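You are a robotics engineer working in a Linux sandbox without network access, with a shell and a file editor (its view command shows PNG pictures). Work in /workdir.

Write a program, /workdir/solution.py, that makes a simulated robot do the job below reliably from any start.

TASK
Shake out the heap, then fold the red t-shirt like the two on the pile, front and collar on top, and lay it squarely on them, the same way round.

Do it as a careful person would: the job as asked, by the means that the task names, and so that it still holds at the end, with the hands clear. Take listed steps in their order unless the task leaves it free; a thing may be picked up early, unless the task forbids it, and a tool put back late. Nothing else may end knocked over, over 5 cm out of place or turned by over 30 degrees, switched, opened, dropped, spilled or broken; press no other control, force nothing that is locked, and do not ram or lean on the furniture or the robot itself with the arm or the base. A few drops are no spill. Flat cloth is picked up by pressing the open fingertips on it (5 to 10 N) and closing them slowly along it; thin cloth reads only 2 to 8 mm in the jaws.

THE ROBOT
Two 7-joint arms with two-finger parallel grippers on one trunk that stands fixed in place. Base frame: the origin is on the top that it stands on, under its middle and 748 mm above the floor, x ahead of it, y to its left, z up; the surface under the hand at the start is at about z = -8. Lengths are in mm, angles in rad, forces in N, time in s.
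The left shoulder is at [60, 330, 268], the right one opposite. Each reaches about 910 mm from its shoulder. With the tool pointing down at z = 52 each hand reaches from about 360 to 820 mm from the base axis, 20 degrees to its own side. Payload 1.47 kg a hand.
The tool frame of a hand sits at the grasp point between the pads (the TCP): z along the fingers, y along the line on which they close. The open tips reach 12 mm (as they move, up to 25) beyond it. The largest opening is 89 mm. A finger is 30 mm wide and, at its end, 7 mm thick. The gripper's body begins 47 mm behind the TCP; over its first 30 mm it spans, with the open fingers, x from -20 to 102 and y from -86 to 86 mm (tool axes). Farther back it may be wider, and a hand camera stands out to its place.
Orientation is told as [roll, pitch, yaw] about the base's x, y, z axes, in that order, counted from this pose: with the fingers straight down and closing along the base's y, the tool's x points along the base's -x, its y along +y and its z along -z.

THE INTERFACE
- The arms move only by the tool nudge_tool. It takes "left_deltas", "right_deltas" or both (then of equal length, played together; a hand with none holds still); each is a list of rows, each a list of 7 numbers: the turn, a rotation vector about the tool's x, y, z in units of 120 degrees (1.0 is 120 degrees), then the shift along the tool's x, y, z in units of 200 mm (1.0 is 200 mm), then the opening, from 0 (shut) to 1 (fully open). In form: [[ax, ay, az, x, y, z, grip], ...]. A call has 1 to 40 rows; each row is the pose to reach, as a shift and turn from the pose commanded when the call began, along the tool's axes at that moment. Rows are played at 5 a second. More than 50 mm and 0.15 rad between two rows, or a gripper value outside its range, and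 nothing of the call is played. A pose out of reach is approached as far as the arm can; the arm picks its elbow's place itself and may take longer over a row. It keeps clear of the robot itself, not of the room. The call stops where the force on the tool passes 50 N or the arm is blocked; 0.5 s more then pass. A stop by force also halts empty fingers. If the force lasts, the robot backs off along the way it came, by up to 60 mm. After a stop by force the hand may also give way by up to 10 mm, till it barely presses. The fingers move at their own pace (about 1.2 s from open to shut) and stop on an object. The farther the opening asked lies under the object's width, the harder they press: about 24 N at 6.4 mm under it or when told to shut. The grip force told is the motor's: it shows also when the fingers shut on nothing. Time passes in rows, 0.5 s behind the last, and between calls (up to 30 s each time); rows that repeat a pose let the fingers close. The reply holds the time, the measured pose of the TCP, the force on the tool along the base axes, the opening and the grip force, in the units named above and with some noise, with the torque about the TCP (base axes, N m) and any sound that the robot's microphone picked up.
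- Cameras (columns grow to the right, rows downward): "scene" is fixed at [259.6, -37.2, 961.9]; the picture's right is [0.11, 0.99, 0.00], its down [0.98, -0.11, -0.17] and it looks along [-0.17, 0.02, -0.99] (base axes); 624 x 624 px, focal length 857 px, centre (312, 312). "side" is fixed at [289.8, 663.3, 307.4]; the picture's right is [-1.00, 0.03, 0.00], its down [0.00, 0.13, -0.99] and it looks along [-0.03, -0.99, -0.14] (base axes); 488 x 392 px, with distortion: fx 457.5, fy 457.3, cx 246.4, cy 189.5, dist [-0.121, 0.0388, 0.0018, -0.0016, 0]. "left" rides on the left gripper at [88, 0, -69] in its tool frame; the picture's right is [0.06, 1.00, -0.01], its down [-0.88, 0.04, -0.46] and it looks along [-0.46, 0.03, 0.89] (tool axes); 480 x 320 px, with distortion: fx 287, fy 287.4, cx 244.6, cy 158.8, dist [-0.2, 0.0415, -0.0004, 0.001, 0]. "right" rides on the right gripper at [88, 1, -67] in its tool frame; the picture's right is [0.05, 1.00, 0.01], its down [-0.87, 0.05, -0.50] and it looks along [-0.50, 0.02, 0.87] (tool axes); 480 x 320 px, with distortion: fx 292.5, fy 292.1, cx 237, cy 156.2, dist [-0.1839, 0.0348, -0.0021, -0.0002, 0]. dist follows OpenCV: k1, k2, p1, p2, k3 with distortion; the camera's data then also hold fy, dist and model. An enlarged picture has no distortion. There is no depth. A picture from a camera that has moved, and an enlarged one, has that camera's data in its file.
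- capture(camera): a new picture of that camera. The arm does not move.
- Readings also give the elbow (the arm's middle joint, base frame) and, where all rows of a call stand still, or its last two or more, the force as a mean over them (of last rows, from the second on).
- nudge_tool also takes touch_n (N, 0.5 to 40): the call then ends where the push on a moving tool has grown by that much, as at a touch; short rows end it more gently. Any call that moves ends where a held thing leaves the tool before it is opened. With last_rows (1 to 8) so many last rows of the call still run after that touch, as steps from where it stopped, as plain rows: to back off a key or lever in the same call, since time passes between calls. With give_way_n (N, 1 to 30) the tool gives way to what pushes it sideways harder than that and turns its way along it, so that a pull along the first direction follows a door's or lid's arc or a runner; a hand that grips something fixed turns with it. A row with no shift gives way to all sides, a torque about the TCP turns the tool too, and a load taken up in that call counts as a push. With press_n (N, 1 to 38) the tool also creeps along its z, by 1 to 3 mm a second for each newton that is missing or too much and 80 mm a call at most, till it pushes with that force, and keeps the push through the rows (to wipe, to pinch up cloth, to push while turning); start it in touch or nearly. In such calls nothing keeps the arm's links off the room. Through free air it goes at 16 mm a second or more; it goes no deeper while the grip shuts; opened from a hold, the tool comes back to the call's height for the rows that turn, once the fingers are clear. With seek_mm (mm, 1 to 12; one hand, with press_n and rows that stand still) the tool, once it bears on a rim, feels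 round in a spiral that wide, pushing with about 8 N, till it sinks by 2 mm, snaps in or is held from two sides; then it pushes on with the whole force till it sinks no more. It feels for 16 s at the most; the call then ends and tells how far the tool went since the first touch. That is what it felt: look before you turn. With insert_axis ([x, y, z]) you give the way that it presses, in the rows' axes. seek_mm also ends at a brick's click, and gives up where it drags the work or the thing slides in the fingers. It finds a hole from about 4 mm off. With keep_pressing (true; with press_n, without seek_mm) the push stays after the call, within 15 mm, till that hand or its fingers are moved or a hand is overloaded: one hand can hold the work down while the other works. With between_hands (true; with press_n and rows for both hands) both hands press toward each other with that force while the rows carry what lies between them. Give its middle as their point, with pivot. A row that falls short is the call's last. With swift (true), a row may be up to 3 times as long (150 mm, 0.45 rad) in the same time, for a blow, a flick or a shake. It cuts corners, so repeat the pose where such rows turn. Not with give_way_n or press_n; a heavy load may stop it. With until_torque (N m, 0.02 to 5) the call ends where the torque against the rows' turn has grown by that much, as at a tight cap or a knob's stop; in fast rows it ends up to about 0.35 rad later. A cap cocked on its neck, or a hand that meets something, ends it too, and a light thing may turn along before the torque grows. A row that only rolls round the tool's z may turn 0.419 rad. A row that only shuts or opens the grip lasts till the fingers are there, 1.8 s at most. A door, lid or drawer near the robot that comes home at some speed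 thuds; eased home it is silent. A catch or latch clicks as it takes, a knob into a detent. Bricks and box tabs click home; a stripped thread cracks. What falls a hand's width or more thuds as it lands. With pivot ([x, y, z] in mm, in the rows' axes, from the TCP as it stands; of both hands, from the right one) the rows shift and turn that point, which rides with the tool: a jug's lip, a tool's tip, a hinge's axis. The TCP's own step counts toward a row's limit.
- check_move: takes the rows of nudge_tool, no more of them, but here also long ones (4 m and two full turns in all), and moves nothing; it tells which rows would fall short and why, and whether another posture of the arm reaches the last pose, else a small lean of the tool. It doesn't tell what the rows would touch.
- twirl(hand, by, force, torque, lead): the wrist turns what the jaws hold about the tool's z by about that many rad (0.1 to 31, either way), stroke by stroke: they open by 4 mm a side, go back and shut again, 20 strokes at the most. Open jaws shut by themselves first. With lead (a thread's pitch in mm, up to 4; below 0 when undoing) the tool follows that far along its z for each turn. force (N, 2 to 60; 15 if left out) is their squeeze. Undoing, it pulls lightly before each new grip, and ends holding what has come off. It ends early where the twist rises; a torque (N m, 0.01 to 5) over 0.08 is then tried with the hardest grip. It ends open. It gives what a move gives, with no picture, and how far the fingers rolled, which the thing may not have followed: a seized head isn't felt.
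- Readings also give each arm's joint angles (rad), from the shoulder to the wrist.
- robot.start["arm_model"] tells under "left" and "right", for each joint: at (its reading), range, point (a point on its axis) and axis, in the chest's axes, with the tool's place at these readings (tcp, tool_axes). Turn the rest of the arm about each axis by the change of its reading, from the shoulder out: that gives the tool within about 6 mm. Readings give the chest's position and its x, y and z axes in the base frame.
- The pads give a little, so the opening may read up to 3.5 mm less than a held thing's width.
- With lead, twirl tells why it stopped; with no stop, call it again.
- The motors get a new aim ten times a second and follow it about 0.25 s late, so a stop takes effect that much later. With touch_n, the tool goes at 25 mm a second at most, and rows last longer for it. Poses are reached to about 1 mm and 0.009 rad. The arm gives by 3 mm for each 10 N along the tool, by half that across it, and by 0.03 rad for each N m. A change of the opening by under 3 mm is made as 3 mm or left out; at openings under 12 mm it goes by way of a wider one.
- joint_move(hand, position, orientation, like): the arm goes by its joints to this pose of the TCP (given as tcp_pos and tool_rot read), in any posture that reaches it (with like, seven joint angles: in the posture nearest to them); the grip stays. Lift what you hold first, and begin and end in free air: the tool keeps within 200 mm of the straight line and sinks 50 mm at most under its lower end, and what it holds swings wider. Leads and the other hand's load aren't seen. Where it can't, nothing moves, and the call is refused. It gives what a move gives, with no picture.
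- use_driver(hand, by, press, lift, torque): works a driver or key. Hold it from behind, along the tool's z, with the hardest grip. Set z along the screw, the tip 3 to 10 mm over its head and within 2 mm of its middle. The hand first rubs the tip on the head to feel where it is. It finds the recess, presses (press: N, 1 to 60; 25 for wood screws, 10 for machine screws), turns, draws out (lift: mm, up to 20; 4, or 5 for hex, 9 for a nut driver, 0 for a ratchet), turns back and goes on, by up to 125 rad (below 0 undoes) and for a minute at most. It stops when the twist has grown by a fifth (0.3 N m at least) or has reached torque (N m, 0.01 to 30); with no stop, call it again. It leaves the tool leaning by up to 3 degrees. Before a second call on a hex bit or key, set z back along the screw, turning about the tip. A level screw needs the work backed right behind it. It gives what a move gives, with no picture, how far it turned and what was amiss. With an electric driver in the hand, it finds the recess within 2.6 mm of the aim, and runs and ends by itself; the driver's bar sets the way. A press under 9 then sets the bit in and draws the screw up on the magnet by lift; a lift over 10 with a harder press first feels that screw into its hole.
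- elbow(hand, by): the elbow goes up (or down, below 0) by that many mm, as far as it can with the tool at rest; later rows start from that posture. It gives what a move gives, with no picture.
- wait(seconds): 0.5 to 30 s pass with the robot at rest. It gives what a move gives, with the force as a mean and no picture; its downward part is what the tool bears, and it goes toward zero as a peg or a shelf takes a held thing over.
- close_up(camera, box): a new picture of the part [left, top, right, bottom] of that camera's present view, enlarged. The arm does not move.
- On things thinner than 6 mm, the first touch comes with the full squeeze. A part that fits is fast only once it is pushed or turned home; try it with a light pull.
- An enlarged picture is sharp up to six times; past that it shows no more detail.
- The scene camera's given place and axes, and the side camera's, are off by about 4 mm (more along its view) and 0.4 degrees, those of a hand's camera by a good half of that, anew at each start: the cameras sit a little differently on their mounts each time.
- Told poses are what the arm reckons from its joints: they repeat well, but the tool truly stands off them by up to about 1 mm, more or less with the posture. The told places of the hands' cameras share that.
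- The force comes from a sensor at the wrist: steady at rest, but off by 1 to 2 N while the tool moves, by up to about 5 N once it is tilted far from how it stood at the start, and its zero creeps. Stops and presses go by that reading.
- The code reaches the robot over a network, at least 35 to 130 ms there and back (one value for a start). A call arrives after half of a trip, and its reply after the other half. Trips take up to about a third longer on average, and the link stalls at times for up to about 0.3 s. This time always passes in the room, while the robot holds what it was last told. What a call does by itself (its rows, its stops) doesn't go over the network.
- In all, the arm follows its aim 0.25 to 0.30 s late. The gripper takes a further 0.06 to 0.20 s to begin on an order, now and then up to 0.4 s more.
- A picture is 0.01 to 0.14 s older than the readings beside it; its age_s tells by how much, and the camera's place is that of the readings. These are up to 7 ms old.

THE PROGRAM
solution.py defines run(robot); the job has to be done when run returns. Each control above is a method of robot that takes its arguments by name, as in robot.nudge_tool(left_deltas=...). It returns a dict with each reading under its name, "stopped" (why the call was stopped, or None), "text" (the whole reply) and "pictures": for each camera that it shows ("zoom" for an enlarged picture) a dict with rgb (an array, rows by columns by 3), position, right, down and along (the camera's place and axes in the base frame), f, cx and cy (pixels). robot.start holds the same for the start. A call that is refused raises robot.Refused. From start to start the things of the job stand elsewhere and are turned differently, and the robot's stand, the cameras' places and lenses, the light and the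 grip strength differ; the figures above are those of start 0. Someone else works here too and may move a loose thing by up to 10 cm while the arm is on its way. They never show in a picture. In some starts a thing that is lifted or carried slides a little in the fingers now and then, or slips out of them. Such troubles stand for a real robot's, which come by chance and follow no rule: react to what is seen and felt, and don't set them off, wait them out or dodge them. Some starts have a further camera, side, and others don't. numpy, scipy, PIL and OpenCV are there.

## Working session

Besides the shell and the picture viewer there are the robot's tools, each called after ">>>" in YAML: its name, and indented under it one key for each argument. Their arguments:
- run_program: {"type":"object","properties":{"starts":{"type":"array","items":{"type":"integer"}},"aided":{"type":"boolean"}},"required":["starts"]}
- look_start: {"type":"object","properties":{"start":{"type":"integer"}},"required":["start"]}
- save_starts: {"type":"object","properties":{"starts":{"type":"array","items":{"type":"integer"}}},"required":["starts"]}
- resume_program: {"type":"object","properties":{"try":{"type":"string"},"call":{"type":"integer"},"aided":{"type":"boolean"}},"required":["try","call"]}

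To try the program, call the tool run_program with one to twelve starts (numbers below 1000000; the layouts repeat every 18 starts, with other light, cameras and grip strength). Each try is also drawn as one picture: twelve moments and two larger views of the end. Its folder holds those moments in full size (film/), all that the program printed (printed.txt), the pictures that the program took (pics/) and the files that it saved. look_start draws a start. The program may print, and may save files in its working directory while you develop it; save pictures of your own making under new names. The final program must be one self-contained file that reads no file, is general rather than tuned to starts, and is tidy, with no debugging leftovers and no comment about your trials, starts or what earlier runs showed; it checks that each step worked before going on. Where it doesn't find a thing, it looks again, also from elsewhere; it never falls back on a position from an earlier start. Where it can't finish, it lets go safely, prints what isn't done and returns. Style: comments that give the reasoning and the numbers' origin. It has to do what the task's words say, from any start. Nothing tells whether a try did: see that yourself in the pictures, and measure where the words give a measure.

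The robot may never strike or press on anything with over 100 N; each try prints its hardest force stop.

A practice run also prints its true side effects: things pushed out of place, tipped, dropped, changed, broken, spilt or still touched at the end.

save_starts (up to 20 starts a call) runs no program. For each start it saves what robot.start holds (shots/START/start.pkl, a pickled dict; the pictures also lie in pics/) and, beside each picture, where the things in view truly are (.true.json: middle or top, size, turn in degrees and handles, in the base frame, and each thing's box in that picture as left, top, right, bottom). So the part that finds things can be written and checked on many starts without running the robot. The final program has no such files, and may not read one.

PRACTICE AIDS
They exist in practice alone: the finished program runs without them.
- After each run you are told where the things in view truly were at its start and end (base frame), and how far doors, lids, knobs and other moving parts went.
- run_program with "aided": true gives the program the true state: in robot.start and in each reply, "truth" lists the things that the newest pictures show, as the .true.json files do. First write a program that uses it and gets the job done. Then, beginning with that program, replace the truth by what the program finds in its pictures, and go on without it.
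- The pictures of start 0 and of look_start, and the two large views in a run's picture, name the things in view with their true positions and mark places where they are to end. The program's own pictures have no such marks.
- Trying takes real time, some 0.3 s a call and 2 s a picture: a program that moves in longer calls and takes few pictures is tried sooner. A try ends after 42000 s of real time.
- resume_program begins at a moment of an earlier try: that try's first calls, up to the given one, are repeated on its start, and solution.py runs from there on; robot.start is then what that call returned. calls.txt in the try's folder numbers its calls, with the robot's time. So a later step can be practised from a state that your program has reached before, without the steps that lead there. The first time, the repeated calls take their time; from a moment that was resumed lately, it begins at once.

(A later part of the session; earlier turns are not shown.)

```bash
cd /workdir && cat src/d_plan.py
```

```text
# ---------------------------------------------------------------- planning the handling
# Limp cloth stays flat only between two hands, so every step is a pair of Grips and a pair of
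# tracks: pinch, carry, let go.

class Grip:
    """A pinch across an edge: one fingertip lands `gap` outside it, the other `bite` inside.
    The outer one does the travelling, so the cloth farther in stays where it is."""

    def __init__(self, edge, out, bite, gap):
        self.out, self.jaw, self.opening = out, angle_of(out), bite + gap
        self.middle = edge + out * (gap - bite) / 2
        self.held = edge - out * (bite - 3)

    def press(self, z, tilt=0.0):
        return Station(self.middle, z, self.jaw, self.opening, pressing=True, tilt=tilt)


def edge_grip(outline, inside, out, bite, gap=8.0):
    """The Grip on the edge that lies along `out` from a place, be that edge ragged or aslant."""
    reach = outline.reach(inside + np.outer([-10, 0, 10], left_of(out)), out)
    spread = min(reach.max() - reach[1], 12)
    return Grip(inside + (reach[1] + spread) * out, out, bite + spread, gap)


def end_grips(body, overs, bite, gap=8.0):
    return [edge_grip(body.outline, body.at(60.0, over), -body.up, bite, gap) for over in overs]


def hem_grips(body):
    return end_grips(body, np.array([1, -1]) * (body.width / 2 - 17), 24)


Tip = collections.namedtuple("Tip", "place out bluntness")      # a square corner's bluntness is 0.25


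def find_tips(outline, room):
    """The Tips of an outline, but for those on the pile: a pinch would take the yellow shirt along."""
    hull = cv2.convexHull(outline.edge.astype(np.float32))
    cloth = outline.grid.place(np.argwhere(outline.mask))
    tips = []
    for tip in cv2.approxPolyDP(hull, 4, True)[:, 0].astype(float):
        near = cloth[norm(cloth - tip) < 35]
        if room.off_pile(near.mean(0)) > 20:
            tips.append(Tip(tip, unit(tip - near.mean(0)), max(len(near) * outline.grid.cell ** 2 / (PI * 35 ** 2), 0.25)))
    return tips


def tip_pairs(tips, body, ends, width, chance):
    """Pairs of tips, most promising first: the aim is a hold by both sleeves, which squares the
    whole shirt. If its `body` is made out, they are the tips that stand out at its top. In a heap,
    sharp tips far apart are likely to be corners. Once it has hung from two `ends` (the newer one
    first), the tip that hung lowest is sure to be one; with one of those ends it should span the
    hem, or the sleeves, which are 1.5 times as wide. Some `chance` keeps this from going in circles."""
    def merit(a, b):
        if body:
            return dot(a - b, body.across) + 0.5 * dot(a + b, body.up) + chance.uniform(0, 15)
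        if ends is None:
            return norm(a - b)
        depth = abs(dot(a - ends[0], left_of(unit(ends[1] - ends[0]))))
        misfit = abs(norm(a - b) - np.array([0.95, 1.42]) * width).min()      # a pinched end stays rumpled
        return 2 * depth - (np.maximum(norm(ends - b), 50) + (0, 20)).min() - min(misfit, 80) + chance.uniform(0, 30)

    pairs = (itertools.combinations if ends is None and not body else itertools.permutations)(tips, 2)
    return sorted(((a, b) for a, b in pairs if norm(a.place - b.place) > 150),
                  key=lambda pair: 200 * sum(tip.bluntness for tip in pair) - merit(*(tip.place for tip in pair)))


def tip_grips(pair, bite):
    """Ways (handicap, Grips) to pinch two tips. Aslant, a hand can lean away from the trunk."""
    return [(15 * abs(np.array(slants)).sum(), [Grip(tip, heading(angle_of(out) + slant), bite, 0)
                                                for (tip, out, _), slant in zip(pair, slants)])
            for slants in itertools.product((0, 0.5, -0.5), repeat=2)]


TAUT, SINKING, HALF_DOWN, LETTING_GO = -9, -7, -5, -3       # Stations of a track, counted from its end


def letting_go(xy, z, jaw, way, lean, sweep, rise):
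    """The pinched edge stands up between the fingers. They open while moving on along `way`, so
    that the trailing one tips it over. Meanwhile they `rise` only enough to clear cloth ahead."""
    opening = 42
    return [Station(xy, z, jaw, 0, lean * way), Station(xy + sweep * way, z + rise, jaw, opening, lean * way),
            Station(xy + 1.25 * sweep * way, z + 55, jaw, opening, lean * way)]


def turning(places, heights, jaw, turn):
    """Stations on which two held points, given at its start and end, make a level turn as one."""
    start, end = np.array(places)
    half = (start[0] - start[1]) / 2
    shares = np.linspace(0, 1, 2 + int(max(abs(turn) / 0.7, norm(end - start).max() / 220)))
    return [[Station((1 - k) * start.mean(0) + k * end.mean(0) + side * norm(half) * heading(angle_of(half) + k * turn),
                     np.interp(k, [0, 1], heights), jaw[index] + k * turn) for k in shares]
            for index, side in enumerate((1, -1))]


def fold_track(grip, target, way, z, thickness, rise, sweep=40.0, pull=0.0):
    """Turn an edge over, if need be after pulling the whole shirt the other way. The arc is 3/4
    as high as a half circle, which leaves the flap slack, so that it does not drag the rest; the
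    hand tips over with it."""
    start, travel, jaw = grip.held - pull * way, target - grip.held, grip.jaw + wrap(angle_of(-way) - grip.jaw)
    pulling = [Station(place, z + 14, grip.jaw) for place in (grip.held, start)] if pull else []
    arc = [Station(start + travel * (1 - np.cos(a)) / 2, z + thickness * a / PI + 0.375 * norm(travel) * np.sin(a),
                   np.interp(a, [0, 0.6 * PI], [grip.jaw, jaw]), lean=0.5 * way * a / PI)
           for a in np.linspace(0, PI, 6)[1:-1]]
    return [grip.press(z), *pulling, *arc, *letting_go(start + travel, z + thickness, jaw, way, 0.5, sweep, rise)]


def strip_widths(room):
    """At the hem and at the shoulders. The flaps open by some 4 mm each while the packet hangs,
    so the strip is folded that much narrower than the pile; its hem end, which will lie
    underneath, a little more so."""
    return room.pile.width - np.array([14.0, 8.0])


def near_side(up):
    return -1 if left_of(up)[0] > 0 else 1


def first_crease(body, side, room):
    """How far off the body's axis it is to lie, at the hem and at the shoulders, for hem and
    collar to be in the strip's middle. The light, open shirt follows the hands by 3 mm."""
    return strip_widths(room) / 2 + 3 + [0, 0.85 * side * collar_middle(body)]


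def second_crease(body, side, room):
    along = np.linspace(0.08, 0.85, 24) * body.length
    level, slope, _ = fit_line(along, body.outline.reach(body.at(along), -side * body.across))
    return strip_widths(room) - level - slope * along[[0, -1]]


def side_folds(body, side, crease, room, pull=0.0):
    """Ways to fold one side in, sleeve and all. A hand that takes its corner aslant can lean
    another way, and so reach farther."""
    out = side * body.across
    shoulder = np.clip(body.top(side * (body.width / 2 + 19)) - 14, 0.76 * body.length, 0.86 * body.length)
    lowers = [(50 * slant[1] ** 2, edge_grip(body.outline, body.corners[side] + 20 * (body.up - out),
                                             slant @ [out, -body.up], 24 / slant.max()))
              for slant in heading(np.array([0, 0.7, 1.3]))]
    uppers = [(0, edge_grip(body.outline, body.at(shoulder), out, 32)),
              (90, edge_grip(body.outline, body.at(shoulder - 15, side * (body.width / 2 - 12)), unit(out + body.up), 32))]
    ways = []
    for pair in itertools.product(lowers, uppers):
        handicaps, grips = zip(*pair)
        # The hand at the shoulder has to clear the other sleeve.
        tracks = [fold_track(g, g.held - 2 * (dot(g.held - body.hem, out) - line - 1) * out, -out, room.level, 11, rise, pull=pull)
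                  for g, line, rise in zip(grips, crease, (7, PAR['sleeve_rise']))]
        ways.append((sum(handicaps), (grips, tracks)))
    return ways


def hem_folds(body, room):
    """Ways to fold the strip in half, hem to collar. The turn of this pack takes up 12 mm. The
    collar's half is left short, since the pinch that lifts the packet rolls the fold on."""
    reach = 2 * (body.length - room.pile.length + PAR['roll']) - 12
    grips = end_grips(body, np.array([1, -1]) * (body.width / 2 - PAR['hem_in']), 28)
    targets = [g.held + body.up * (reach - 2 * dot(g.held - body.hem, body.up)) for g in grips]
    return [(40 - sweep, (grips, [fold_track(*pair, body.up, room.level + 2, 18, PAR['hem_rise'], sweep) for pair in zip(grips, targets)]))
            for sweep in (40, 22)]


def laying(held, jaws, span, hang, tail, way, turn, room, doubt=0.0):
    """Tracks that take a hanging shirt from two places and lay it down along `way`, its lowest
    part at `tail`. The hands sink as fast as they advance, so that the cloth is neither dragged
    nor slack. It is expected to `hang` so far, or up to `doubt` farther."""
    half = np.outer([1, -1], heading(angle_of(held[0] - held[1]) + turn)) * span / 2
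    z, top = room.level, room.pile_top + hang + doubt
    tracks = turning([held, tail - (25 + 0.4 * doubt) * way + half], [top + 25, top], jaws, turn)
    for jaw, track, end in zip(np.add(jaws, turn), tracks, tail + half):
        track += [Station(end + along * way, z + up, jaw)
                  for along, up in ((10, hang), (45, hang - 25), (hang / 2 + 15, hang / 2), (hang - 15, 24))]
        track += letting_go(end + (hang + 3) * way, z + 6, jaw, way, 0.0, 36, 2)
    return tracks


def lay_tracks(grips, span, hang, tail, way, turn, room, doubt=0.0, pinch_at=None):
    """Lift the shirt clear by two Grips, turn it over the middle of its new place, draw the
    hands `span` apart there, and lay it down."""
    held, jaws = np.array([g.held for g in grips]), np.array([g.jaw for g in grips])
    half = np.outer([0.5, -0.5], heading(angle_of(held[0] - held[1]) + turn))
    middle = tail + way * hang / 2
    # Rise over the cloth, not over its edge, lest it be swept across the bench.
    inward = -np.mean([g.out for g in grips], 0) * hang / 2
    aloft = held + ((inward + middle - held.mean(0)) / 2 if pinch_at is None else inward)
    low, top = room.level if pinch_at is None else pinch_at, room.pile_top + hang + doubt + 25
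    turns = turning([aloft, middle + half * norm(held[0] - held[1])], [top, top], jaws, turn)
    lays = laying(middle + half * span, jaws + turn, span, hang, tail, way, 0.0, room, doubt)
    return [[grip.press(low), Station(grip.held + 0.25 * inward, low + 0.3 * hang, grip.jaw), *turned, lay[0], *lay[SINKING - 1:]]
            for grip, turned, lay in zip(grips, turns, lays)]


def stacking_tracks(room, jaw, overs, cut, shift, sweep):
    """Lay the packet, which hangs from its fold with the collar down, on the pile from the
    collar's end. Where there is no room for that, the start is `cut` short or the whole is
    shifted. Some 30 mm of the packet's length are up between the fingers."""
    pile, z = room.pile, room.pile_top
    hang, end = pile.length - 10, PAR['end'] + shift
    path = [(hang - 12, hang + 32), (hang - 34, hang - 4), (hang - 78, hang - 36), (0.35 * hang, 0.45 * hang), (16, 33)]
    tracks = []
    for over in overs:
        tracks.append([Station(pile.at(end + min(along, hang - 12 - cut * (1 + 0.15 * k)), over), z + up, jaw)
                       for k, (along, up) in enumerate(path)]
                      + letting_go(pile.at(end, over), z + 13, jaw, -pile.up, 0.5, sweep, PAR['rise']))
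    return tracks


def best_cost(tracks, room, begun=None):
    return next(plan_tracks(tracks, room, begun))[0]


def cheapest(options, *costs, usual=0.0):
    """Of (handicap, option) pairs, the (total, option) with the least handicap plus costs. Costs
    are worked out one by one, always for the option that leads. With each that is still unknown
    taken to be `usual`, a good option is followed up before all others have been begun."""
    queue = sorted((handicap + usual * len(costs), k, 0) for k, (handicap, _) in enumerate(options))
    while queue[0][2] < len(costs):
        total, k, done = queue[0]
        heapq.heapreplace(queue, (total - usual + costs[done](options[k][1]), k, done + 1))
    return queue[0][0], options[queue[0][1]][1]


def easiest(ways, room, stations=None):
    """The (cost, (grips, tracks)) of the best way to do a step, judged by its first `stations`."""
    return cheapest(ways, lambda way: best_cost([track[:stations] for track in way[1]], room))


def stackings(room):
    """Ways (handicap, (overs, cut, shift, sweep)) to lay a packet on the pile, the best first."""
    wide = room.pile.width / 2 - PAR['carry_in']
    return [((a + b) / 3 + excess(cut, 7) + abs(shift) + (40 - sweep) / 3, ((wide - a, b - wide), cut, shift, sweep))
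            for a, b, cut, shift, sweep in itertools.product((0, 18), (0, 18), (0, 14, 28), (0, 8, -8), (40, 30, 20))]


def plan_stacking(room):
    return cheapest(stackings(room), lambda option: best_cost(stacking_tracks(room, angle_of(room.pile.up), *option), room))


def carries(packet, stacking, room):
    """Lift the face-down packet by its fold and lay it down the other way, which turns it over."""
    overs = np.array(stacking[0]) - (PAR['taut'], -PAR['taut'])     # so that the fold is drawn taut
    grips = end_grips(packet, -overs, PAR['bite'], 12)
    held, jaw = np.array([g.held for g in grips]), grips[0].jaw
    turn = wrap(angle_of(room.pile.up) - jaw)
    ends = stacking_tracks(room, jaw + turn, *stacking)
    start, z = [track[0].pose[:2] for track in ends], ends[0][0].pose[2]
    hang = room.pile.length - 10
    middles = turning([held + 0.55 * hang * packet.up, start], [z, z], [jaw, jaw], turn)
    tracks = [[g.press(room.level + 5 - 20 * PAR['tilt'], PAR['tilt']), Station(g.held + 0.12 * hang * packet.up, room.level + 0.3 * hang, jaw),
               *middle[:-1], *end] for g, middle, end in zip(grips, middles, ends)]
    return [(0, (grips, tracks))]


# Half outlines, in lengths and half widths, and the mm that each point wants to keep from other
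# things: 25 for fingertips, less where cloth only lies.
SHIRT_SHAPE = np.array([[0, 0.3, 25], [0, 1, 25], [0.2, 1, 10], [0.4, 1, 10], [0.62, 1, 10], [0.68, 1.33, -10],
                        [0.8, 1.2, 20], [0.9, 0.88, 10], [0.95, 0.56, 15], [1, 0.3, 15], [1, 0, 15]])
OBLONG = np.array([[0, 0, 25], [0, 1, 25], [0.5, 1, 25], [1, 1, 25], [1, 0, 25]])


def figure(shape, hem, up, width, length):
    both = np.vstack([shape, shape[::-1] * [1, -1, 1]])[:, :2] * [length, width / 2]
    return np.asarray(hem)[..., None, :] + both @ np.array([up, left_of(up)])


def crowding(shape, hem, up, width, length, room):
    """What it costs to lay a figure there. Cloth clings to cloth, so the pile counts the most."""
    rim = figure(shape, hem, up, width, length)
    inside = (rim[..., ::2, :] + rim.mean(-2, keepdims=True)) / 2
    return (excess(np.r_[shape[:, 2], shape[::-1, 2]] - room.margin(rim), 7).sum(-1)
            + excess(25 - room.margin(inside), 7).sum(-1) + excess(35 - room.off_pile(rim), 3.5).sum(-1))


def free_places(shape, width, length, room, handicap):
    """Ways (handicap, (hem, up)) to lay a figure on the bench. Of places within 25 mm of each
    other only the best is kept."""
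    middles = Grid((380, 0), (160, 340), 10.0).places().reshape(-1, 2)
    options = []
    for up in heading(np.radians(np.arange(0, 360, 10))):
        hems = middles - up * length / 2
        costs = crowding(shape, hems, up, width, length, room) + norm((middles - (360, 0)) / (70, 200)) ** 2 + handicap(up)
        for _ in range(20):
            best = costs.argmin()
            options.append((costs[best], (hems[best], up)))
            costs[norm(hems - hems[best]) < 25] = np.inf
    return options


def sliding(body, top, by, turn):
    """The Stations between which two pressed fingertips shift and turn folded cloth. They bear
    ahead of its middle, since cloth can be pulled but not pushed."""
    return [Station(body.outline.middle + k * by + PAR['lead'] * heading(angle_of(by) + (k - 0.5) * turn), top + 10,
                    angle_of(by) + PI / 2 + (k - 0.5) * turn, 85, pressing=True) for k in (0, 0.5, 1)]


def plan_sliding(body, top, turns, margin, use, room):
    """The cheapest (cost, (by, turn)) of sliding a folded shirt through the free `margin` to a
    place where it can be put to `use`."""
    shifts, options = Grid((0, 0), 300, 20.0).places().reshape(-1, 2), []
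    for turn in turns:
        costs = norm(shifts) / 3 + 40 * abs(turn)
        for k in (0.25, 0.5, 0.75, 1):
            up = heading(angle_of(body.up) + k * turn)
            rims = figure(OBLONG, body.outline.middle + k * shifts - up * body.length / 2, up, body.width, body.length)
            costs = costs + excess(20 * k - margin(rims), 4).sum(-1)
        options += [(cost, (by, turn)) for cost, by in zip(costs, shifts) if cost < UNSAFE or not by.any()]
    return cheapest(options, lambda way: UNSAFE * (3 - len(single_handed(sliding(body, top, *way), room)[1])),
                    lambda way: use(body.moved(*way)), usual=15)


def plan_fetching(shirt_middle, room):
    """The shift that brings the pile within reach of both hands. Heap and packet are under
    300 mm across."""
    def stacking_cost(pile):
        then = copy.copy(room)
        then.pile = pile
        return best_cost(stacking_tracks(then, angle_of(pile.up), *stackings(then)[0][1]), then)

    def margin(places):
        return np.minimum(room.grid.read(room.margins, places, -99), norm(places - shirt_middle) - 150)

    cost, (by, _) = plan_sliding(room.pile, room.pile_top, [0.0], margin, stacking_cost, room)
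    say('fetching', cost, by)  #D
    if cost > UNSAFE:
        raise Impossible("the pile cannot be reached with both hands")
    return by


def pulled(hem, up, pull):
    return hem + pull * near_side(up) * left_of(up), up


def with_pulls(handicap, place, width, length, room):
    """Options (handicap, (hem, up, pull)). The hands cannot work as near to a wall as the shirt
    can lie, but can pull it off by the side that is folded first."""
    return [(handicap + (pull and 25 + pull / 2 + 0.4 * crowding(SHIRT_SHAPE, *pulled(*place, pull), width, length, room)),
             (*place, pull)) for pull in (0, 30, 55, 80)]


def folding_costs(width, length, stacking, room, stations=None, body=None):
    """For each step of folding and stacking, a function that tells what it costs the arms if
    the shirt lies at (hem, up) and is pulled so far. Unless its body is seen, it is sketched."""
    def sketch(hem, up, shape, wide, long):
        end = hem + (length - long) * up
        if body and shape is SHIRT_SHAPE:
            return body.moved(hem - body.hem)
        grid = Grid(hem + up * length / 2, 250, 3.0, up)
        cells = (figure(shape, end, up, wide, long) - grid.origin) @ grid.axes.T / grid.cell
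        mask = cv2.fillPoly(np.zeros(grid.shape, np.uint8), [cells[:, ::-1].round().astype(np.int32)], 1)
        return Body(Outline(grid, mask > 0), end, up, wide)

    def sides(hem, up, which, pull):
        return side_folds(sketch(hem, up, SHIRT_SHAPE, width, length), which * near_side(up), strip / 2, room, pull)

    def cost(ways):
        return easiest(ways, room, stations)[0]

    def carrying(place):        # a packet that lies badly can be slid
        return min(cost(carries(sketch(*pulled(*place), OBLONG, strip[1], length / 2), stacking, room)), EXTRA_STEP)

    strip = strip_widths(room)
    return [lambda place: cost(sides(*pulled(*place), -1, 0)),
            lambda place: cost(hem_folds(sketch(*pulled(*place), OBLONG, strip[1], length), room)),
            lambda place: cost(sides(*place[:2], 1, place[2])), carrying]


def opening_hang(span, width, length):
    """The wider a shirt is held, the less far it hangs: 2/3 of its length by its sleeves' ends."""
    return length * min(0.66 * 1.3 * width / span, 0.94)


def plan_opening(held, pointing, span, width, length, room, tracks, begun=None):
    """The (cost, tracks) that lay out a shirt which is held by two tips. These are mostly the
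    sleeves' ends, so they should point against the pile's collar: the last lay turns the shirt
    over. Else it is laid the way the tips are `pointing`, so that they do not fold back."""
    def laid(place):
        turn = wrap(angle_of(left_of(place[1])) - angle_of(held[0] - held[1]), PI)
        return tracks(span, hang, *place, turn, room, doubt=30)

    hang = opening_hang(span, width, length)
    ahead = unit(left_of(held[0] - held[1]))
    ahead *= np.sign(dot(ahead, pointing))
    wide = max(span / width, 1.0) + 0.05
    shape = np.array([[0.1, 0.3, 25], [0.1, 1, 35], [0.4, 1, 20], [0.7, 1.1, 10], [1.08, wide, 25], [1.08, 0.7, 10], [1.08, 0.25, 10]])
    options = free_places(shape, width, hang, room,
                          lambda up: 20 + 20 * dot(up, room.pile.up) + 20 * up[1] ** 2 + 25 * (dot(up, ahead) < 0))
    cost, place = cheapest(options, lambda place: best_cost(laid(place), room, begun), usual=8)
    say('opening', cost, place, norm(held[0] - held[1]))  #D
    return cost, laid(place)


def plan_unstacking(packet, room):
    """Grips and tracks that take the packet off the pile again. These level, narrow pinches in
    its thick end do not get down to the yellow shirt."""
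    z = room.pile_top + 8
    ways = [(inset + abs(a - b) / 2, end_grips(packet, (packet.width / 2 - a, b - packet.width / 2), inset + 28, 2 - inset))
            for inset in (0, 25, 50) for a, b in ((22, 22), (22, 44), (44, 22))]
    grips = cheapest(ways, lambda pair: best_cost([[grip.press(z)] for grip in pair], room))[1]
    hang = packet.length - dot(grips[0].held - packet.hem, packet.up)

    def tracks(place):
        turn = wrap(angle_of(place[1]) - grips[0].jaw, PI)
        return lay_tracks(grips, norm(grips[0].held - grips[1].held), hang, *place, turn, room, 2 * (packet.length - hang), z)

    places = free_places(OBLONG, 1.6 * packet.width, 1.3 * packet.length, room, lambda up: 0)
    return grips, tracks(cheapest(places, lambda place: best_cost([track[3:] for track in tracks(place)], room), usual=20)[1])


def plan_spreading(grips, flip, width, length, stacking, room):
    """The (cost, tracks) of laying a shirt, held by its hem, where it can best be folded. If the
    arms cannot turn it that far at once, it is turned as far as they can."""
    def tracks(hem, up):
        turn = wrap(angle_of(up if flip else -up) - grips[0].jaw)
        span = norm(grips[0].held - grips[1].held) + 10         # taut, so that the hem does not sag
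        return lay_tracks(grips, span, length - 20, hem + (length + 5) * up, -up, turn, room)

    def too_far(place):
        return dot(place[1] if flip else -place[1], grips[0].out) < -0.35      # 110 degrees cross the arms

    def moving(place):
        return 0 if too_far(place) else best_cost(tracks(*place[:2]), room)

    spots = free_places(SHIRT_SHAPE, width, length, room, lambda up: 8 + 8 * dot(up, room.pile.up) + 10 * up[1] ** 2)
    places = [option for cost, spot in spots for option in with_pulls(cost + EXTRA_STEP * too_far(spot), spot, width, length, room)]
    pinching, folding = (folding_costs(width, length, stacking, room, stations) for stations in (1, None))
    cost, place = cheapest(places, *pinching, lambda place: min(moving(place), EXTRA_STEP), *folding, usual=10)
    say('goal', cost, place)  #D
    if too_far(place) or moving(place) > EXTRA_STEP:
        nearer = [(handicap + 100 * norm(spot[1] - place[1]), spot) for handicap, spot in spots if not too_far(spot)]
        cost, place = cost - EXTRA_STEP, cheapest(nearer, moving, usual=8)[1]
        say('spreading', flip, cost, place)  #D
    return cost, tracks(*place[:2])
```

```bash
cd /workdir && sed -n 1,340p src/e_job.py
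```

```text
# ---------------------------------------------------------------- looking

class Eyes:
    """Looks straight down with a hand's camera: seen so, the height of the cloth hardly shifts
    its outline, and these cameras are the best calibrated ones."""

    def __init__(self, robot, arms, room):
        self.robot, self.arms, self.room = robot, arms, room
        self.mounts = {}
        for hand in HANDS:
            picture, axes = self.capture(hand), tool_axes(arms.pose[hand])
            self.mounts[hand] = ((picture["position"] - np.array(robot.start[hand + "_tcp_pos"])) @ axes,
                                 picture["along"] @ axes)

    def capture(self, hand):
        self.hand, self.picture = hand, self.robot.capture(camera=hand)["pictures"][hand]
        return self.picture

    def view_pose(self, hand, middle, height, yaw):
        """The fingers fill the picture's lower corners, so `middle` is put 0.09 rad above its centre."""
        eye, gaze = self.mounts[hand]
        pose = np.array([0, 0, 0, yaw, 0, 0, FULL_OPEN])
        slant = (tool_axes(pose) @ gaze)[:2]
        pose[4:6] = np.arcsin(norm(slant)) * unit(slant)
        axes = tool_axes(pose)
        pose[:3] = [*(middle + 0.09 * height * heading(yaw)), height] - axes @ eye - tcp_offset(pose, axes)
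        return pose

    def views(self, hand, middle, height):
        way = middle - SHOULDER[hand][:2]
        options = np.array(list(itertools.product((0, 50, 100), angle_of(way) + np.arange(0.3, 6, 0.25))))
        poses = np.array([self.view_pose(hand, middle, height - lower, yaw) for lower, yaw in options])
        return Choices(hand, poses, options[:, 0] / 15 + norm(way) / 200, self.room, spare=30)

    def look(self, middle, height):
        """A picture from over that place, or from as near to it as an arm safely gets."""
        for place in np.linspace(middle, (300, 0), 6):
            views = {hand: self.views(hand, place, height) for hand in HANDS}
            hand = min(HANDS, key=lambda h: views[h].cost[0])
            if views[hand].cost[0] < AWKWARD:
                break
        self.arms.open_wide()
        self.arms.reach({hand: views[hand].poses[0], OTHER[hand]: PARKED[OTHER[hand]]})
        return self.capture(hand)

    def enlarge(self, places, z, margin):
        """A close-up, within the last picture, of these places and `margin` mm round them."""
        picture = self.picture
        pixels = project(picture, np.column_stack([places, np.full(len(places), z)]))
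        size = np.array(picture["rgb"].shape[1::-1])
        need = np.ptp(pixels, axis=0) + 2 * margin * picture["f"] / (picture["position"][2] - z)
        half = size * min((need / size).max(), 0.95) / 2
        middle = np.clip((pixels.min(0) + pixels.max(0)) / 2, half, size - half)
        box = np.concatenate([middle - half, middle + half]).round().astype(int).tolist()
        return self.robot.close_up(camera=self.hand, box=box)["pictures"]["zoom"]

    def overviews(self):
        """Ever more pictures of the bench: first of its middle, then from either side."""
        self.arms.open_wide()
        self.arms.reach({h: self.view_pose(h, np.array([375, 210 * SIDE[h]]), 700, PI) for h in HANDS})
        pictures = [self.capture(hand) for hand in HANDS]
        yield pictures
        for place in ((280, 560), (280, -560), (300, 0)):
            pictures.append(self.look(np.array(place, float), 620))
            yield pictures

    def red_in(self, picture, z, grid):
        rgb, seen = grid.view(picture, z)
        mask = red_cloth(rgb, seen & self.room.on_bench(grid.places()), grid.cell)
        # Even a tight heap covers more than a hand's span squared.
        return Outline(grid, mask) if mask is not None and mask.sum() * grid.cell ** 2 > 120 ** 2 else None

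    def shirt_places(self, guess):
        if guess is not None:
            yield guess
        for pictures in self.overviews():
            found = [self.red_in(picture, self.room.level + 20, self.room.grid) for picture in pictures[-2:]]
            if any(found):
                yield max(filter(None, found), key=lambda outline: outline.area).middle

    def shirt(self, guess, z, height):
        """The red shirt's outline, taken to lie at height z."""
        for place in self.shirt_places(guess):
            for _ in range(3):
                rough = self.red_in(self.look(place, height), z, Grid(place, 480, 3.0))
                if rough is None:
                    break
                if norm(rough.middle - place) < 55:
                    return self.red_in(self.enlarge(rough.edge, z, 45), z, Grid(rough.middle, 350)) or rough
                place = rough.middle
        raise Impossible("the red shirt is nowhere to be seen")

    def yellow_places(self, pictures):
        """Where the pile may be, likeliest first. The grain of wood leads by a few grey levels."""
        grid, places = self.room.grid, self.room.grid.places()
        shown = [grid.view(picture, self.room.level + 30) for picture in pictures]
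        lead = np.max([yellow_lead(grid, rgb, seen & self.room.on_bench(places)) for rgb, seen in shown], 0)
        lead[places[..., 0] < 50] = 0       # behind the robot's feet
        for _ in range(3):
            if lead.max() > 6:
                place = places.reshape(-1, 2)[lead.argmax()]
                lead[norm(places - place) < 150] = 0
                yield place

    def pile(self, place, top=None):
        """The pile's top shirt and its height, or None. The outline is that of the shirt's
        rounded sides, 8 mm under its top. Two folded shirts are about 35 mm high."""
        z = self.room.level + 35 if top is None else top
        for _ in range(2):
            self.look(place, 500)
            picture = self.enlarge([place], z, 185)
            pile = find_pile(picture, z - 8, place)
            if pile is None or norm(pile.outline.middle - place) < 40:
                break
            place = pile.outline.middle
        if pile is not None and top is None:
            hand = self.hand
            self.arms.move({hand: [shifted(self.arms.pose[hand], 140 * unit((330, 0) - place + (0, 150 * SIDE[hand])))]})
            self.capture(hand)
            z = matching_height(picture, self.enlarge([place], z, 185), pile.outline.middle, z + np.arange(-20, 31))
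            pile = find_pile(picture, z - 8, pile.outline.middle)
        return pile and (pile, z)

    def collar_error(self):
        """How far the collar's end of a half-laid packet lies to the left of the pile's. The
        hanging half hides the far side from each camera, so each judges its own side. An edge
        that is not seen counts as lying right."""
        pile, errors = self.room.pile, []
        grid = Grid(pile.at(pile.length - 5), (60, 160), axis=pile.up)
        starts = pile.at(pile.length - np.arange(45.0, 60.0))       # just under the shoulders
        for hand in HANDS:
            rgb, seen = grid.view(self.capture(hand), self.room.pile_top + 14)      # halfway up its sides
            red = redness(blur(rgb, 1)) * seen
            mask = largest_part(red > max(0.11, 0.42 * np.percentile(red, 90)))
            if mask.sum() < 1500:
                continue
            side = np.sign(dot(self.arms.pose[hand][:2] - pile.hem, pile.across))
            outward = side * pile.across
            reach = Outline(grid, mask).reach(starts, outward)
            shown = grid.read(1.0 * seen, starts + (reach[:, None] + 4) * outward) * (reach > 0) > 0.5
            error = reach[shown].max(initial=0) - pile.outline.reach(starts, outward).max()
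            if shown.mean() > 0.6 and abs(error) < 45:      # else the hanging half is in the way
                errors.append(side * error)
        say('   sides', errors)  #D
        return np.mean(errors or 0)


# ---------------------------------------------------------------- handling the cloth

class Hands:
    """Carries out pairs of tracks."""

    def __init__(self, arms, eyes, room):
        self.arms, self.eyes, self.room = arms, eyes, room
        self.deeper = 0         # after a miss, the next pinch is set this much farther in

    def holding(self):
        """Pinched cloth reads 2 mm or more, empty jaws 0."""
        return [hand for hand in HANDS if self.arms.pose[hand][6] == 0 and self.arms.width(hand) > 0.9]

    def touch_bench(self, shirt_middle):
        """The bench's height, felt at a bare place. The robot stands within about 1 cm of it."""
        room, arms = self.room, self.arms
        places = Grid((390, 0), (120, 480), 20.0).places().reshape(-1, 2)
        clear = np.minimum(room.margin(places), norm(places - shirt_middle) - 200)
        merits = np.minimum(clear, 90) - abs(norm(abs(places) - SHOULDER["left"][:2]) - 370) / 10
        for _ in range(3):
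            place = places[merits.argmax()]
            hand = "left" if place[1] > 0 else "right"
            pose = np.array([*place, 20, PI + angle_of(place - SHOULDER[hand][:2]), 0, 0, 40])
            pose = Choices(hand, pose + np.outer(np.linspace(-2.4, 2.4, 9), np.eye(7)[3]), 0.0, room, spare=40).poses[0]
            arms.reach({hand: shifted(pose, up=130), OTHER[hand]: PARKED[OTHER[hand]]})
            arms.move({hand: [pose]})
            arms.play({hand: [shifted(pose, up=-1.5 * k) for k in range(1, 36)]}, touch_n=3)
            level = arms.pose[hand][2]
            arms.move({hand: [shifted(pose, up=130)]})
            if -26 < level < 12:
                return level
            merits[norm(places - place) < 150] -= 1000
        raise Setback("the bench's top was not felt")

    def approach(self, grips, tracks):
        """Bring the hands over their first Stations, in a way that lets them reach all others.
        Gives each hand's Grip and poses. The controller's check does not know that the elbows are
        raised on the way, so if no plan passes it, an easy one is taken all the same."""
        plans = itertools.takewhile(lambda item: item[0] < UNSAFE, plan_tracks(tracks, self.room))
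        doubted = []
        for cost, plan in itertools.chain(itertools.islice(plans, 4), doubted):
            say('plan', cost and round(cost), {h: p[[0, -3]].round(2).tolist() for h, p in plan.items()})  #D
            first = {hand: poses[0] for hand, poses in plan.items()}
            self.arms.reach(stand_off(first, self.room, 140))
            own = {hand: min(grips, key=lambda g: norm(g.middle - first[hand][:2])) for hand in HANDS}
            paths = {h: [first[h], shifted(first[h], own[h].held - own[h].middle), *plan[h][1:]] for h in HANDS}
            if cost is None or self.arms.can(paths):
                self.arms.move({hand: [shifted(pose, up=75)] for hand, pose in first.items()}, 25)
                return own, plan
            if cost < AWKWARD:
                doubted.append((None, plan))
        raise Setback("the arms cannot do that where the shirt lies")

    def pinch(self, outline, grips, tracks):
        """Press the open fingertips on the cloth and close them along it. Gives the plan."""
        arms, (grips, plan) = self.arms, self.approach(grips, tracks)
        for hand in HANDS:
            moved = drift(self.eyes.capture(hand), plan[hand][0][2] + 6, outline, plan[hand][0][:2], 70, redness)
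            say('drift', moved)  #D
            if norm(moved) > 25:
                raise Missed("the shirt has been moved")
        arms.move({hand: [shifted(plan[hand][0], -self.deeper * grip.out, up, grip.opening + 2 * self.deeper)
                          for up in (20, 4)] for hand, grip in grips.items()})
        rows = {hand: [shifted(pose, (grips[hand].held - grips[hand].middle) * k, opening=pose[6] * (1 - k))
                       for k in (0, 0, 0, 0, 0.25, 0.5, 0.75, 1, 1)] for hand, pose in arms.pose.items()}
        closed = arms.play(rows, press_n=9.5 if self.deeper else 7)
        arms.trail = [{hand: shifted(pose, up=12) for hand, pose in arms.pose.items()}]
        if not closed or len(self.holding()) < 2:
            self.deeper = min(self.deeper + 4, 8)
            raise Missed("a pinch came up empty")
        self.deeper = 0
        return plan

    def follow(self, plan, first, last, stride):
        self.arms.move({hand: poses[first:last] for hand, poses in plan.items()}, stride)
        if len(self.holding()) < 2:
            raise Missed("the shirt slipped out of the fingers")

    def travel(self, plan, first, last, period):
        """Carry hanging cloth in a whole number of its swings (`period` rows), so that it ends still."""
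        way = max(norm(np.diff(poses[first - 1:last, :3], axis=0)).sum() for poses in plan.values())
        self.follow(plan, first, last, max(way, 1) / (period * np.ceil(max(way, 1) / (36 * period))))

    def stretch(self, plan, most):
        """Draw the hands apart until the cloth is taut, then ease it."""
        arms = self.arms
        apart, planned = (plan["left"][k, :2] - plan["right"][k, :2] for k in (TAUT - 1, TAUT))
        rows = {hand: [] for hand in HANDS}
        for span, (hand, poses) in itertools.product(np.linspace(norm(apart), most, 25)[1:], plan.items()):
            share = np.clip((span - norm(apart)) / max(norm(planned) - norm(apart), (most - norm(apart)) / 2), 0, 1)
            pose = poses[TAUT - 1] + share * (poses[TAUT] - poses[TAUT - 1]) * [0, 0, 0, 0, 1, 1, 0]
            rows[hand].append(shifted(pose, SIDE[hand] * unit(apart) * (span - norm(apart)) / 2))
        clear = arms.clear_poses(rows)
        if clear:
            arms.play({hand: rows[hand][:clear] for hand in HANDS}, touch_n=4)
            arms.move({h: [shifted(arms.pose[h], -SIDE[h] * unit(apart) * 8)] for h in HANDS})

    def shake(self):
        arms = self.arms
        arms.play({h: [shifted(arms.pose[h], up=up) for up in (-25, 30, -35, 30, -35, 0)] for h in HANDS}, swift=True)

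    def release(self, plan):
        """The fingers take about 0.6 s to open, so the first three rows are short."""
        paths = {}
        for hand, (*_, down, swept, risen) in plan.items():
            way = unit(swept[:2] - down[:2])
            paths[hand] = [shifted(down, way * by, (swept[2] - down[2]) * by / 16, share * swept[6])
                           for by, share in ((3, 0.6), (8, 1), (16, 1))]
            paths[hand] += [swept, risen]
        self.arms.move(paths)
        self.withdraw()

    def withdraw(self):
        arms = self.arms
        up = np.clip(self.room.level + 170 - min(pose[2] for pose in arms.pose.values()), 0, 120)
        arms.move({hand: [pose] for hand, pose in stand_off(arms.pose, self.room, up).items()})

    def one_hand(self, stations):
        """Bring a hand over the first of the Stations that it reaches. Gives it and its poses."""
        hand, poses = single_handed(stations, self.room)
        if poses:
            self.arms.reach(stand_off({hand: poses[0], OTHER[hand]: shifted(PARKED[OTHER[hand]], up=-150)}, self.room, 150))
            self.arms.move({hand: [shifted(poses[0], up=100)]}, 15)
        return hand, poses

    def slide(self, body, top, by, turn=0.0):
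        """Shift and turn folded cloth under the fingertips. Their pads hold on it, and its layers
        on each other, better than it does on the bench; a harder press would shear the layers."""
        arms, (hand, poses) = self.arms, self.one_hand(sliding(body, top, by, turn))
        if len(poses) < 3:
            raise Setback("no hand can slide the cloth that way")
        arms.move({hand: poses[:1]})
        arms.play({hand: poses[:1] * 16}, press_n=PAR['press'])
        path = np.linspace(poses[0], poses[-1], min(int(max(norm(by) / 14, abs(turn) / 0.07)) + 2, 39))
        slid = arms.play({hand: [shifted(pose, up=arms.pose[hand][2] - pose[2]) for pose in (*path, path[-1])]}, press_n=PAR['press'])
        say('slid', slid, by, turn)  #D
        arms.move({hand: [shifted(arms.pose[hand], up=60)]}, 20)
        self.withdraw()

    def tuck_in(self, body):
        """Push back a sleeve's end that sticks out over the strip's side. Tells if there was one."""
        along, over = ((body.outline.edge - body.hem) @ np.array([body.up, body.across]).T).T
        k = (abs(over) * (along > body.length / 3)).argmax()
        if abs(over[k]) < body.width / 2 + 11:
            return False
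        # The fingers rise over the strip's own edge, which is some 10 mm thick.
        path = (abs(over[k]) + 18, 3), (body.width / 2 + 12, 5), (body.width / 2, 13), (body.width / 2 - 25, 17)
        hand, poses = self.one_hand([Station(body.at(along[k], np.sign(over[k]) * off), self.room.level + up,
                                             angle_of(body.across), pressing=True) for off, up in path])
        say('tuck', along[k], over[k], len(poses))  #D
        if len(poses) == len(path):
            self.arms.move({hand: [shifted(poses[0], up=20), *poses, shifted(poses[-1], up=60)]}, [40, 15, 15, 15, 15, 40])
        if poses:
            self.withdraw()
        return len(poses) == len(path)

    def pat(self, body):
        """Pat the air out of the shirt on the pile. Fingertips that go down to just under the
        pile's former top press with about 5 N."""
        places = [body.at(along * body.length, over * body.width) for along, over in (
            (0.3, -0.27), (0.3, 0), (0.3, 0.27), (0.62, 0.27), (0.62, 0), (0.62, -0.27), (0.46, -0.14), (0.46, 0.14))]
        z = max(self.room.pile_top - PAR['pat'], self.room.level + 22)
        hand, poses = self.one_hand([Station(place, z, angle_of(body.up), 34, pressing=True) for place in places])
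        if poses:
            self.arms.move({hand: [shifted(pose, up=up) for pose in poses for up in (70, 30, 0, 0, 35, 70)]})
            self.withdraw()

    def let_go(self):
        """After a setback: take what is held back the way it came, open the fingers and rise."""
        arms = self.arms
        with contextlib.suppress(Setback, arms.robot.Refused):
            if self.holding():
                arms.move({hand: [poses[hand] for poses in reversed(arms.trail)] for hand in HANDS}, 46)
        with contextlib.suppress(Setback, arms.robot.Refused):
            arms.move({h: [shifted(pose, up=up, opening=max(pose[6], 36)) for up in (2, 2, 60)]
                       for h, pose in arms.pose.items()})
            self.withdraw()


# ---------------------------------------------------------------- the job

class Job:
    """The steps of the task. Each begins with a look, which also checks the step before it."""

    def __init__(self, robot):
        self.room = Room()
        self.arms = Arms(robot, self.room)
        self.eyes = Eyes(robot, self.arms, self.room)
        self.hands = Hands(self.arms, self.eyes, self.room)
        self.place = self.up = None         # where the shirt is thought to lie, and its collar to point
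        self.width = self.length = None     # of its body, laid flat
        self.stacking = None        # how it is to go on the pile
        self.home = None            # the pile as it lay, if it had to be drawn in
```

```bash
cd /workdir && sed -n 341,700p src/e_job.py; cat src/z_dev.py var.py
```

```text
        self.stacked = False
        self.chance = np.random.default_rng(0)

    def get_bearings(self):
        room, eyes = self.room, self.eyes
        for pictures in eyes.overviews():
            room.survey(pictures)
            heaps = [eyes.red_in(picture, 20, room.grid) for picture in pictures]
            pile = any(heaps) and next(filter(None, map(eyes.pile, eyes.yellow_places(pictures[-2:]))), None)
            if pile:
                break
        else:
            raise Impossible("the heap and the pile were not both found")
        room.set_pile(*pile)
        self.place = max(filter(None, heaps), key=lambda outline: outline.area).middle
        room.level = self.hands.touch_bench(self.place)
        say('room', room.level, room.depth, 'pile', room.pile.outline.middle, np.degrees(angle_of(room.pile.up)), room.pile.width, room.pile.length, room.pile_top)  #D
        # A t-shirt is folded to a little over half its width, and in half lengthwise.
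        self.width, self.length = 1.8 * room.pile.width, 2 * room.pile.length
        self.fetch_pile()

    def see_pile(self, expected):
        """Look at the pile, which may have been moved."""
        top = self.room.pile_top
        self.room.set_pile(*self.eyes.pile(expected.outline.middle, top) or (expected, top))

    def fetch_pile(self):
        """Plan the stacking. A pile that only one hand reaches has to be drawn in for it."""
        room = self.room
        for _ in range(3):
            cost, self.stacking = plan_stacking(room)
            say('stacking', cost, self.stacking)  #D
            if cost < UNSAFE:
                return
            tag('fetch')  #D
            by = plan_fetching(self.place, room)
            self.home = self.home or room.pile
            self.hands.slide(room.pile, room.pile_top, by)
            self.see_pile(room.pile.moved(by))

    def return_pile(self):
        """Slide a pile that was drawn in back to its place. It follows the hand 10 mm short."""
        room, home = self.room, self.home
        for tries_left in reversed(range(3 * bool(home))):
            tag('finback')  #D
            if self.stacked:
                uppermost = self.see_stacked()
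            else:
                self.see_pile(room.pile)
                uppermost = room.pile
            by = home.outline.middle - uppermost.outline.middle
            say('from home', by, np.degrees(wrap(angle_of(home.up) - angle_of(uppermost.up))), uppermost.width, uppermost.length)  #D
            if norm(by) < 25:
                return
            if not tries_left:
                raise Impossible("the pile is not back in its place")
            self.hands.slide(uppermost, room.pile_top + 15 * self.stacked, by)
            room.set_pile(home, room.pile_top)
            self.place = home.outline.middle

    def see(self, thickness=4, height=650):
        outline = self.eyes.shirt(self.place, self.room.level + thickness, height)
        self.place = outline.middle
        return outline

    def see_stacked(self):
        return folded_body(self.see(self.room.pile_top + 10 - self.room.level, 500), self.room.pile.up)

    def persist(self, step, *arguments):
        """A step whose pinch missed is begun anew."""
        for _ in range(4):
            try:
                return step(*arguments)
            except Missed as miss:
                print(f"Trying again: {miss}.")
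                self.hands.let_go()
        raise Setback("the cloth could not be pinched")

    def shake_out(self, outline, body, ends):
        """Lift the shirt by two tips, draw it taut, shake it and lay it out. Gives where they end."""
        def opening(grips):
            return plan_opening([g.held for g in grips], grips[0].out + grips[1].out, 1.3 * self.width,
                                self.width, self.length, room, functools.partial(lay_tracks, grips))

        room, hands = self.room, self.hands
        pairs = tip_pairs(find_tips(outline, room), body, ends, self.width, self.chance)[:8]
        if not pairs:
            raise Impossible("the shirt has no two tips that can be taken")
        # A tip of a heap may be curled up and needs a long bite; a short one takes fewer layers.
        ways = [(AWKWARD * rank + handicap, grips) for rank, pair in enumerate(pairs)
                for handicap, grips in tip_grips(pair, 42 if ends is None else 32)]
        grips = cheapest(ways, lambda grips: best_cost([[grip.press(room.level)] for grip in grips], room),
                         lambda grips: opening(grips)[0], usual=30)[1]
        tracks = opening(grips)[1]
        say('tips', [g.held for g in grips])  #D
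        plan = hands.pinch(outline, grips, tracks)
        order = sorted(HANDS, key=lambda hand: norm(plan[hand][0, :2] - grips[0].middle))
        hands.follow(plan, 1, TAUT, 45)
        hands.stretch(plan, max(1.6 * self.width, norm(grips[0].held - grips[1].held) + 40))
        hands.shake()
        # The span tells how far the shirt hangs, so the rest is planned anew.
        now = dict(self.arms.pose)
        held, jaws = np.array([now[h][:2] for h in HANDS]), [now[h][3] + PI / 2 for h in HANDS]
        pointing = plan["left"][-1, :2] - plan["left"][SINKING, :2]
        tracks = plan_opening(held, pointing, norm(held[0] - held[1]), self.width, self.length, room,
                              functools.partial(laying, held, jaws), now)[1]
        plan = next(plan_tracks(tracks, room, now))[1]
        self.lay(plan, 1)
        return np.array([plan[hand][LETTING_GO, :2] for hand in order])

    def lay(self, plan, first):
        self.hands.travel(plan, first, SINKING, 5.45)       # a hanging shirt swings once in 1.1 s
        self.place = np.mean([poses[[SINKING, LETTING_GO], :2] for poses in plan.values()], (0, 1))
        self.hands.follow(plan, SINKING, LETTING_GO + 1, [27, 30, 40, 40, 14])
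        self.hands.release(plan)

    def lay_by_hem(self, body, flip):
        """Gives what the folding should cost at the best place."""
        grips = hem_grips(body)
        cost, tracks = plan_spreading(grips, flip, self.width, self.length, self.stacking, self.room)
        plan = self.hands.pinch(body.outline, grips, tracks)
        self.hands.follow(plan, 1, 3, 45)
        self.hands.travel(plan, 3, TAUT + 1, 5.45)
        self.hands.shake()
        self.lay(plan, TAUT + 1)
        return cost

    def face_up(self, body, z):
        picture = self.eyes.enlarge([body.at(body.length - 35)], z, 95)
        score, off = neckline(picture, z, body)
        say('neckline', score, off)  #D
        return score > NECKLINE_SHOWS

    def best_pull(self, body, bearable):
        """How far the shirt has to be pulled for the folding's cost to be bearable, or None."""
        size = body.width, body.length
        cost, (_, _, pull) = cheapest(with_pulls(0, (body.hem, body.up), *size, self.room),
                                      *folding_costs(*size, self.stacking, self.room, body=body))
        say('folding cost', cost, pull)  #D
        return pull if cost < bearable else None

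    def spread(self):
        """Get the shirt to lie flat and face down, at a place where it can be folded: a hold by
        the sleeves straightens its hem, and one by the hem then opens its top. Gives its Body and
        the pull that it needs."""
        ends, by_hem, best = None, 0, None
        for attempt in range(24):
            tag('spread')  #D
            if attempt > PAR['loops']: break  #D
            try:
                outline = self.see()
                body = find_body(outline, 0.82 * self.width, 1.2 * self.width)
                # Rolled edges and wrinkles make it smaller; but its size is only reckoned from the pile's.
                least = 0.96 - 0.003 * attempt
                hem_straight = body is not None and body.width > least * self.width and body.roughness < 12
                flat = hem_straight and body.length > least * self.length and lies_flat(body)
                face_up = flat and self.face_up(body, self.room.level + 4)
                say('body', body and (body.hem, body.up, body.width, body.length, body.roughness, collar_middle(body), body.top(np.linspace(-.6, .6, 13) * body.width)), flat, face_up)  #D
                pull = self.best_pull(body, best + 70 * max(by_hem, 1)) if best and flat and not face_up else None
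                if pull is not None:
                    return body, pull
                if hem_straight and by_hem < 2 + 3 * flat:
                    ends, by_hem = None, by_hem + 1
                    best = self.lay_by_hem(body, face_up)
                else:
                    ends, by_hem = self.shake_out(outline, body, ends), 0
            except Setback as setback:
                print(f"Trying again: {setback}.")
                self.hands.let_go()
                by_hem += -1 if isinstance(setback, Missed) else 5      # else it would fail the same way
        raise Impossible("the shirt would not lie flat")

    def turn_over(self, outline, ways):
        plan = self.hands.pinch(outline, *easiest(ways, self.room)[1])
        self.hands.follow(plan, 1, LETTING_GO + 1, 32)
        self.hands.release(plan)

    def expect(self, width, length, thickness=4, height=650):
        """Look at the shirt, which should by now be an oblong of about that size."""
        outline = self.see(thickness, height)
        body = folded_body(outline, self.up, 0.8 if width < 1.1 * self.room.pile.width else 0.5)
        say('expect', width, length, 'got', body.hem, body.up, body.width, body.length, body.roughness, overhang(body))  #D
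        if abs(body.width - width) > 30 or abs(body.length - length) > 35 or body.roughness > 16:
            raise Setback("a fold did not lie as it should")
        return body

    def fold_first_side(self, side, pull):
        tag('side')  #D
        body = self.expect(self.width, self.length)
        self.turn_over(body.outline, side_folds(body, side, first_crease(body, side, self.room), self.room, pull))
        self.place = self.place + (pull - 30) * side * body.across

    def fold_second_side(self, side):
        body = self.expect((self.width + strip_widths(self.room)[1]) / 2, self.length)
        self.turn_over(body.outline, side_folds(body, side, second_crease(body, side, self.room), self.room))

    def fold_hem(self):
        tag('strip')  #D
        body = self.expect(strip_widths(self.room)[1], self.length, 7)
        for _ in range(2):
            if self.hands.tuck_in(body):
                body = self.expect(strip_widths(self.room)[1], self.length, 7)
        self.turn_over(body.outline, hem_folds(body, self.room))
        self.place = body.at(0.75 * body.length)

    def fold(self, body, pull):
        self.up = body.up
        self.persist(self.fold_first_side, near_side(body.up), pull)
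        self.persist(self.fold_second_side, -near_side(body.up))
        self.persist(self.fold_hem)

    def ready_packet(self):
        """Look at the packet and, if it cannot be carried from where it lies, slide it to a better
        place. Gives its outline and the Grips and tracks of the carry."""
        def carry(body):
            return easiest(carries(body, self.stacking, room), room)

        room = self.room
        for slides_left in reversed(range(3)):
            tag('packet')  #D
            packet = self.expect(strip_widths(room)[1], room.pile.length, 12, 500)
            cost, way = carry(packet)
            say('carry', cost)  #D
            if cost < EXTRA_STEP or not slides_left:
                break
            least, (by, turn) = plan_sliding(packet, room.level + 18, np.linspace(-1.2, 1.2, 9), room.margin,
                                             lambda body: carry(body)[0], room)
            say('packet slide', least, by, turn)  #D
            if least > cost:
                break
            self.hands.slide(packet, room.level + 18, by, turn)
            self.place, self.up = self.place + by, heading(angle_of(packet.up) + turn)
        return packet.outline, *way

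    def stack(self):
        room, hands = self.room, self.hands
        tag('pile')  #D
        self.see_pile(room.pile)
        self.fetch_pile()
        plan = hands.pinch(*self.ready_packet())
        hands.follow(plan, 1, 3, 40)
        hands.travel(plan, 3, SINKING, 3.9)       # the packet swings once in 0.8 s
        tag('hang')  #D
        for hand in HANDS:
            moved = drift(self.eyes.capture(hand), room.pile_top - 8, room.pile.outline, room.pile.outline.middle, 170, yellowness)
            say('pile drift', moved)  #D
            if norm(moved) > 15:
                raise Missed("the pile has been moved")
        plan = self.aim_collar(plan)
        hands.follow(plan, HALF_DOWN + 1, LETTING_GO + 1, [30, 14])
        self.place, self.stacked = room.pile.outline.middle, True
        hands.release(plan)

    def aim_collar(self, plan):
        """Lay the packet's collar half down and look. One pinch often takes more cloth than the
        other, so that it lands askew: it is then lifted and laid again. Gives the amended plan."""
        pile, hands = self.room.pile, self.hands
        plan = {hand: poses[SINKING - 1:] for hand, poses in plan.items()}
        hands.follow(plan, 1, HALF_DOWN + 1, [20, 30, 36])
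        for _ in range(2):
            tag('half')  #D
            aside = self.eyes.collar_error()
            say('collar error', round(aside))  #D
            if abs(aside) < 8:
                break
            fold = np.mean([poses[LETTING_GO, :2] for poses in plan.values()], 0)
            amended = ({hand: turned(poses, fold, -part * aside / (0.7 * pile.length)) for hand, poses in plan.items()}
                       for part in (1, 0.7, 0.4))
            better = next((paths for paths in amended if self.arms.clear_poses(paths) == len(paths["left"]) and self.arms.can(paths)), None)
            if better is None:
                break
            hands.follow({hand: [*plan[hand][2::-1], better[hand][0]] for hand in HANDS}, 0, None, [36, 30, 20, 5])
            plan = better
            hands.follow(plan, 1, HALF_DOWN + 1, [20, 30, 36])
        else:  #D
            say('collar error', round(self.eyes.collar_error()))  #D
        return plan

    def inspect(self):
        """What is amiss with the shirt on the pile, if anything."""
        tag('final')  #D
        pile, body = self.room.pile, self.see_stacked()
        ways = np.array([pile.up, -pile.up, pile.across, -pile.across]).T
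        edges = (body.outline.edge @ ways).max(0) - (pile.outline.edge @ ways).max(0)
        face_up = self.face_up(body, self.room.pile_top + 10)
        print('edges', edges.round(), 'size', round(body.width), round(body.length), 'turn', np.degrees(wrap(angle_of(body.up) - angle_of(pile.up))).round(), 'over', round(overhang(body)), 'rough', round(body.roughness, 1), face_up)  #D
        if abs(edges).max() > 25:
            return "the shirt's edges are not on the pile's"
        if overhang(body) > 15:
            return "a part of the shirt sticks out"
        return None if face_up else "the shirt's collar does not show"

    def unstack(self):
        room, hands = self.room, self.hands
        tag('unstack')  #D
        packet = self.see_stacked()
        plan = hands.pinch(packet.outline, *plan_unstacking(packet, room))
        hands.follow(plan, 1, 3, 40)
        self.lay(plan, 3)
        self.stacked = False

    def work(self):
        for tries_left in reversed(range(PAR['tries'])):
            try:
                if self.stacking is None:
                    self.get_bearings()
                if self.stacked:
                    self.persist(self.unstack)
                self.fold(*self.spread())
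                self.persist(self.stack)
                self.hands.pat(self.room.pile)
            except Setback as setback:
                print(f"Setback: {setback}.")
                self.hands.let_go()
            fault = self.inspect() if self.stacked else "the shirt is not on the pile"
            fault = fault or (PAR['redo'] and tries_left and 'forced')  #D
            if not fault:
                print("The red shirt lies folded on the pile.")
                return
            if not tries_left:
                raise Impossible(fault)
            print(f"Starting over: {fault}.")


def run(robot):
    job = Job(robot)
    for part in (job.work, job.return_pile):
        try:
            part()
        except (Impossible, Setback, robot.Refused) as reason:
            job.hands.let_go()
            print(f"The job is not done: {reason}.")


_run = run
def run(robot):
    global say, tag
    import traceback
    r = Logged(robot); say = r.say
    def tag(t): r.tag = t
    rng = np.random.default_rng(int(abs(sum(robot.start['left_tcp_pos'])) * 10))
    pick = {k: v[rng.integers(len(v))] for k, v in VAR.items()}
    PAR.update(pick); say('VAR', pick)
    try: _run(r)
    except Exception:
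        s = traceback.format_exc(); say(s); print(s[-300:])
    say('END', time.time() - r.t0)
VAR = dict(hem_rise=[14], rise=[16], pat=[6])
PAR.update(tries=1, loops=7)
```

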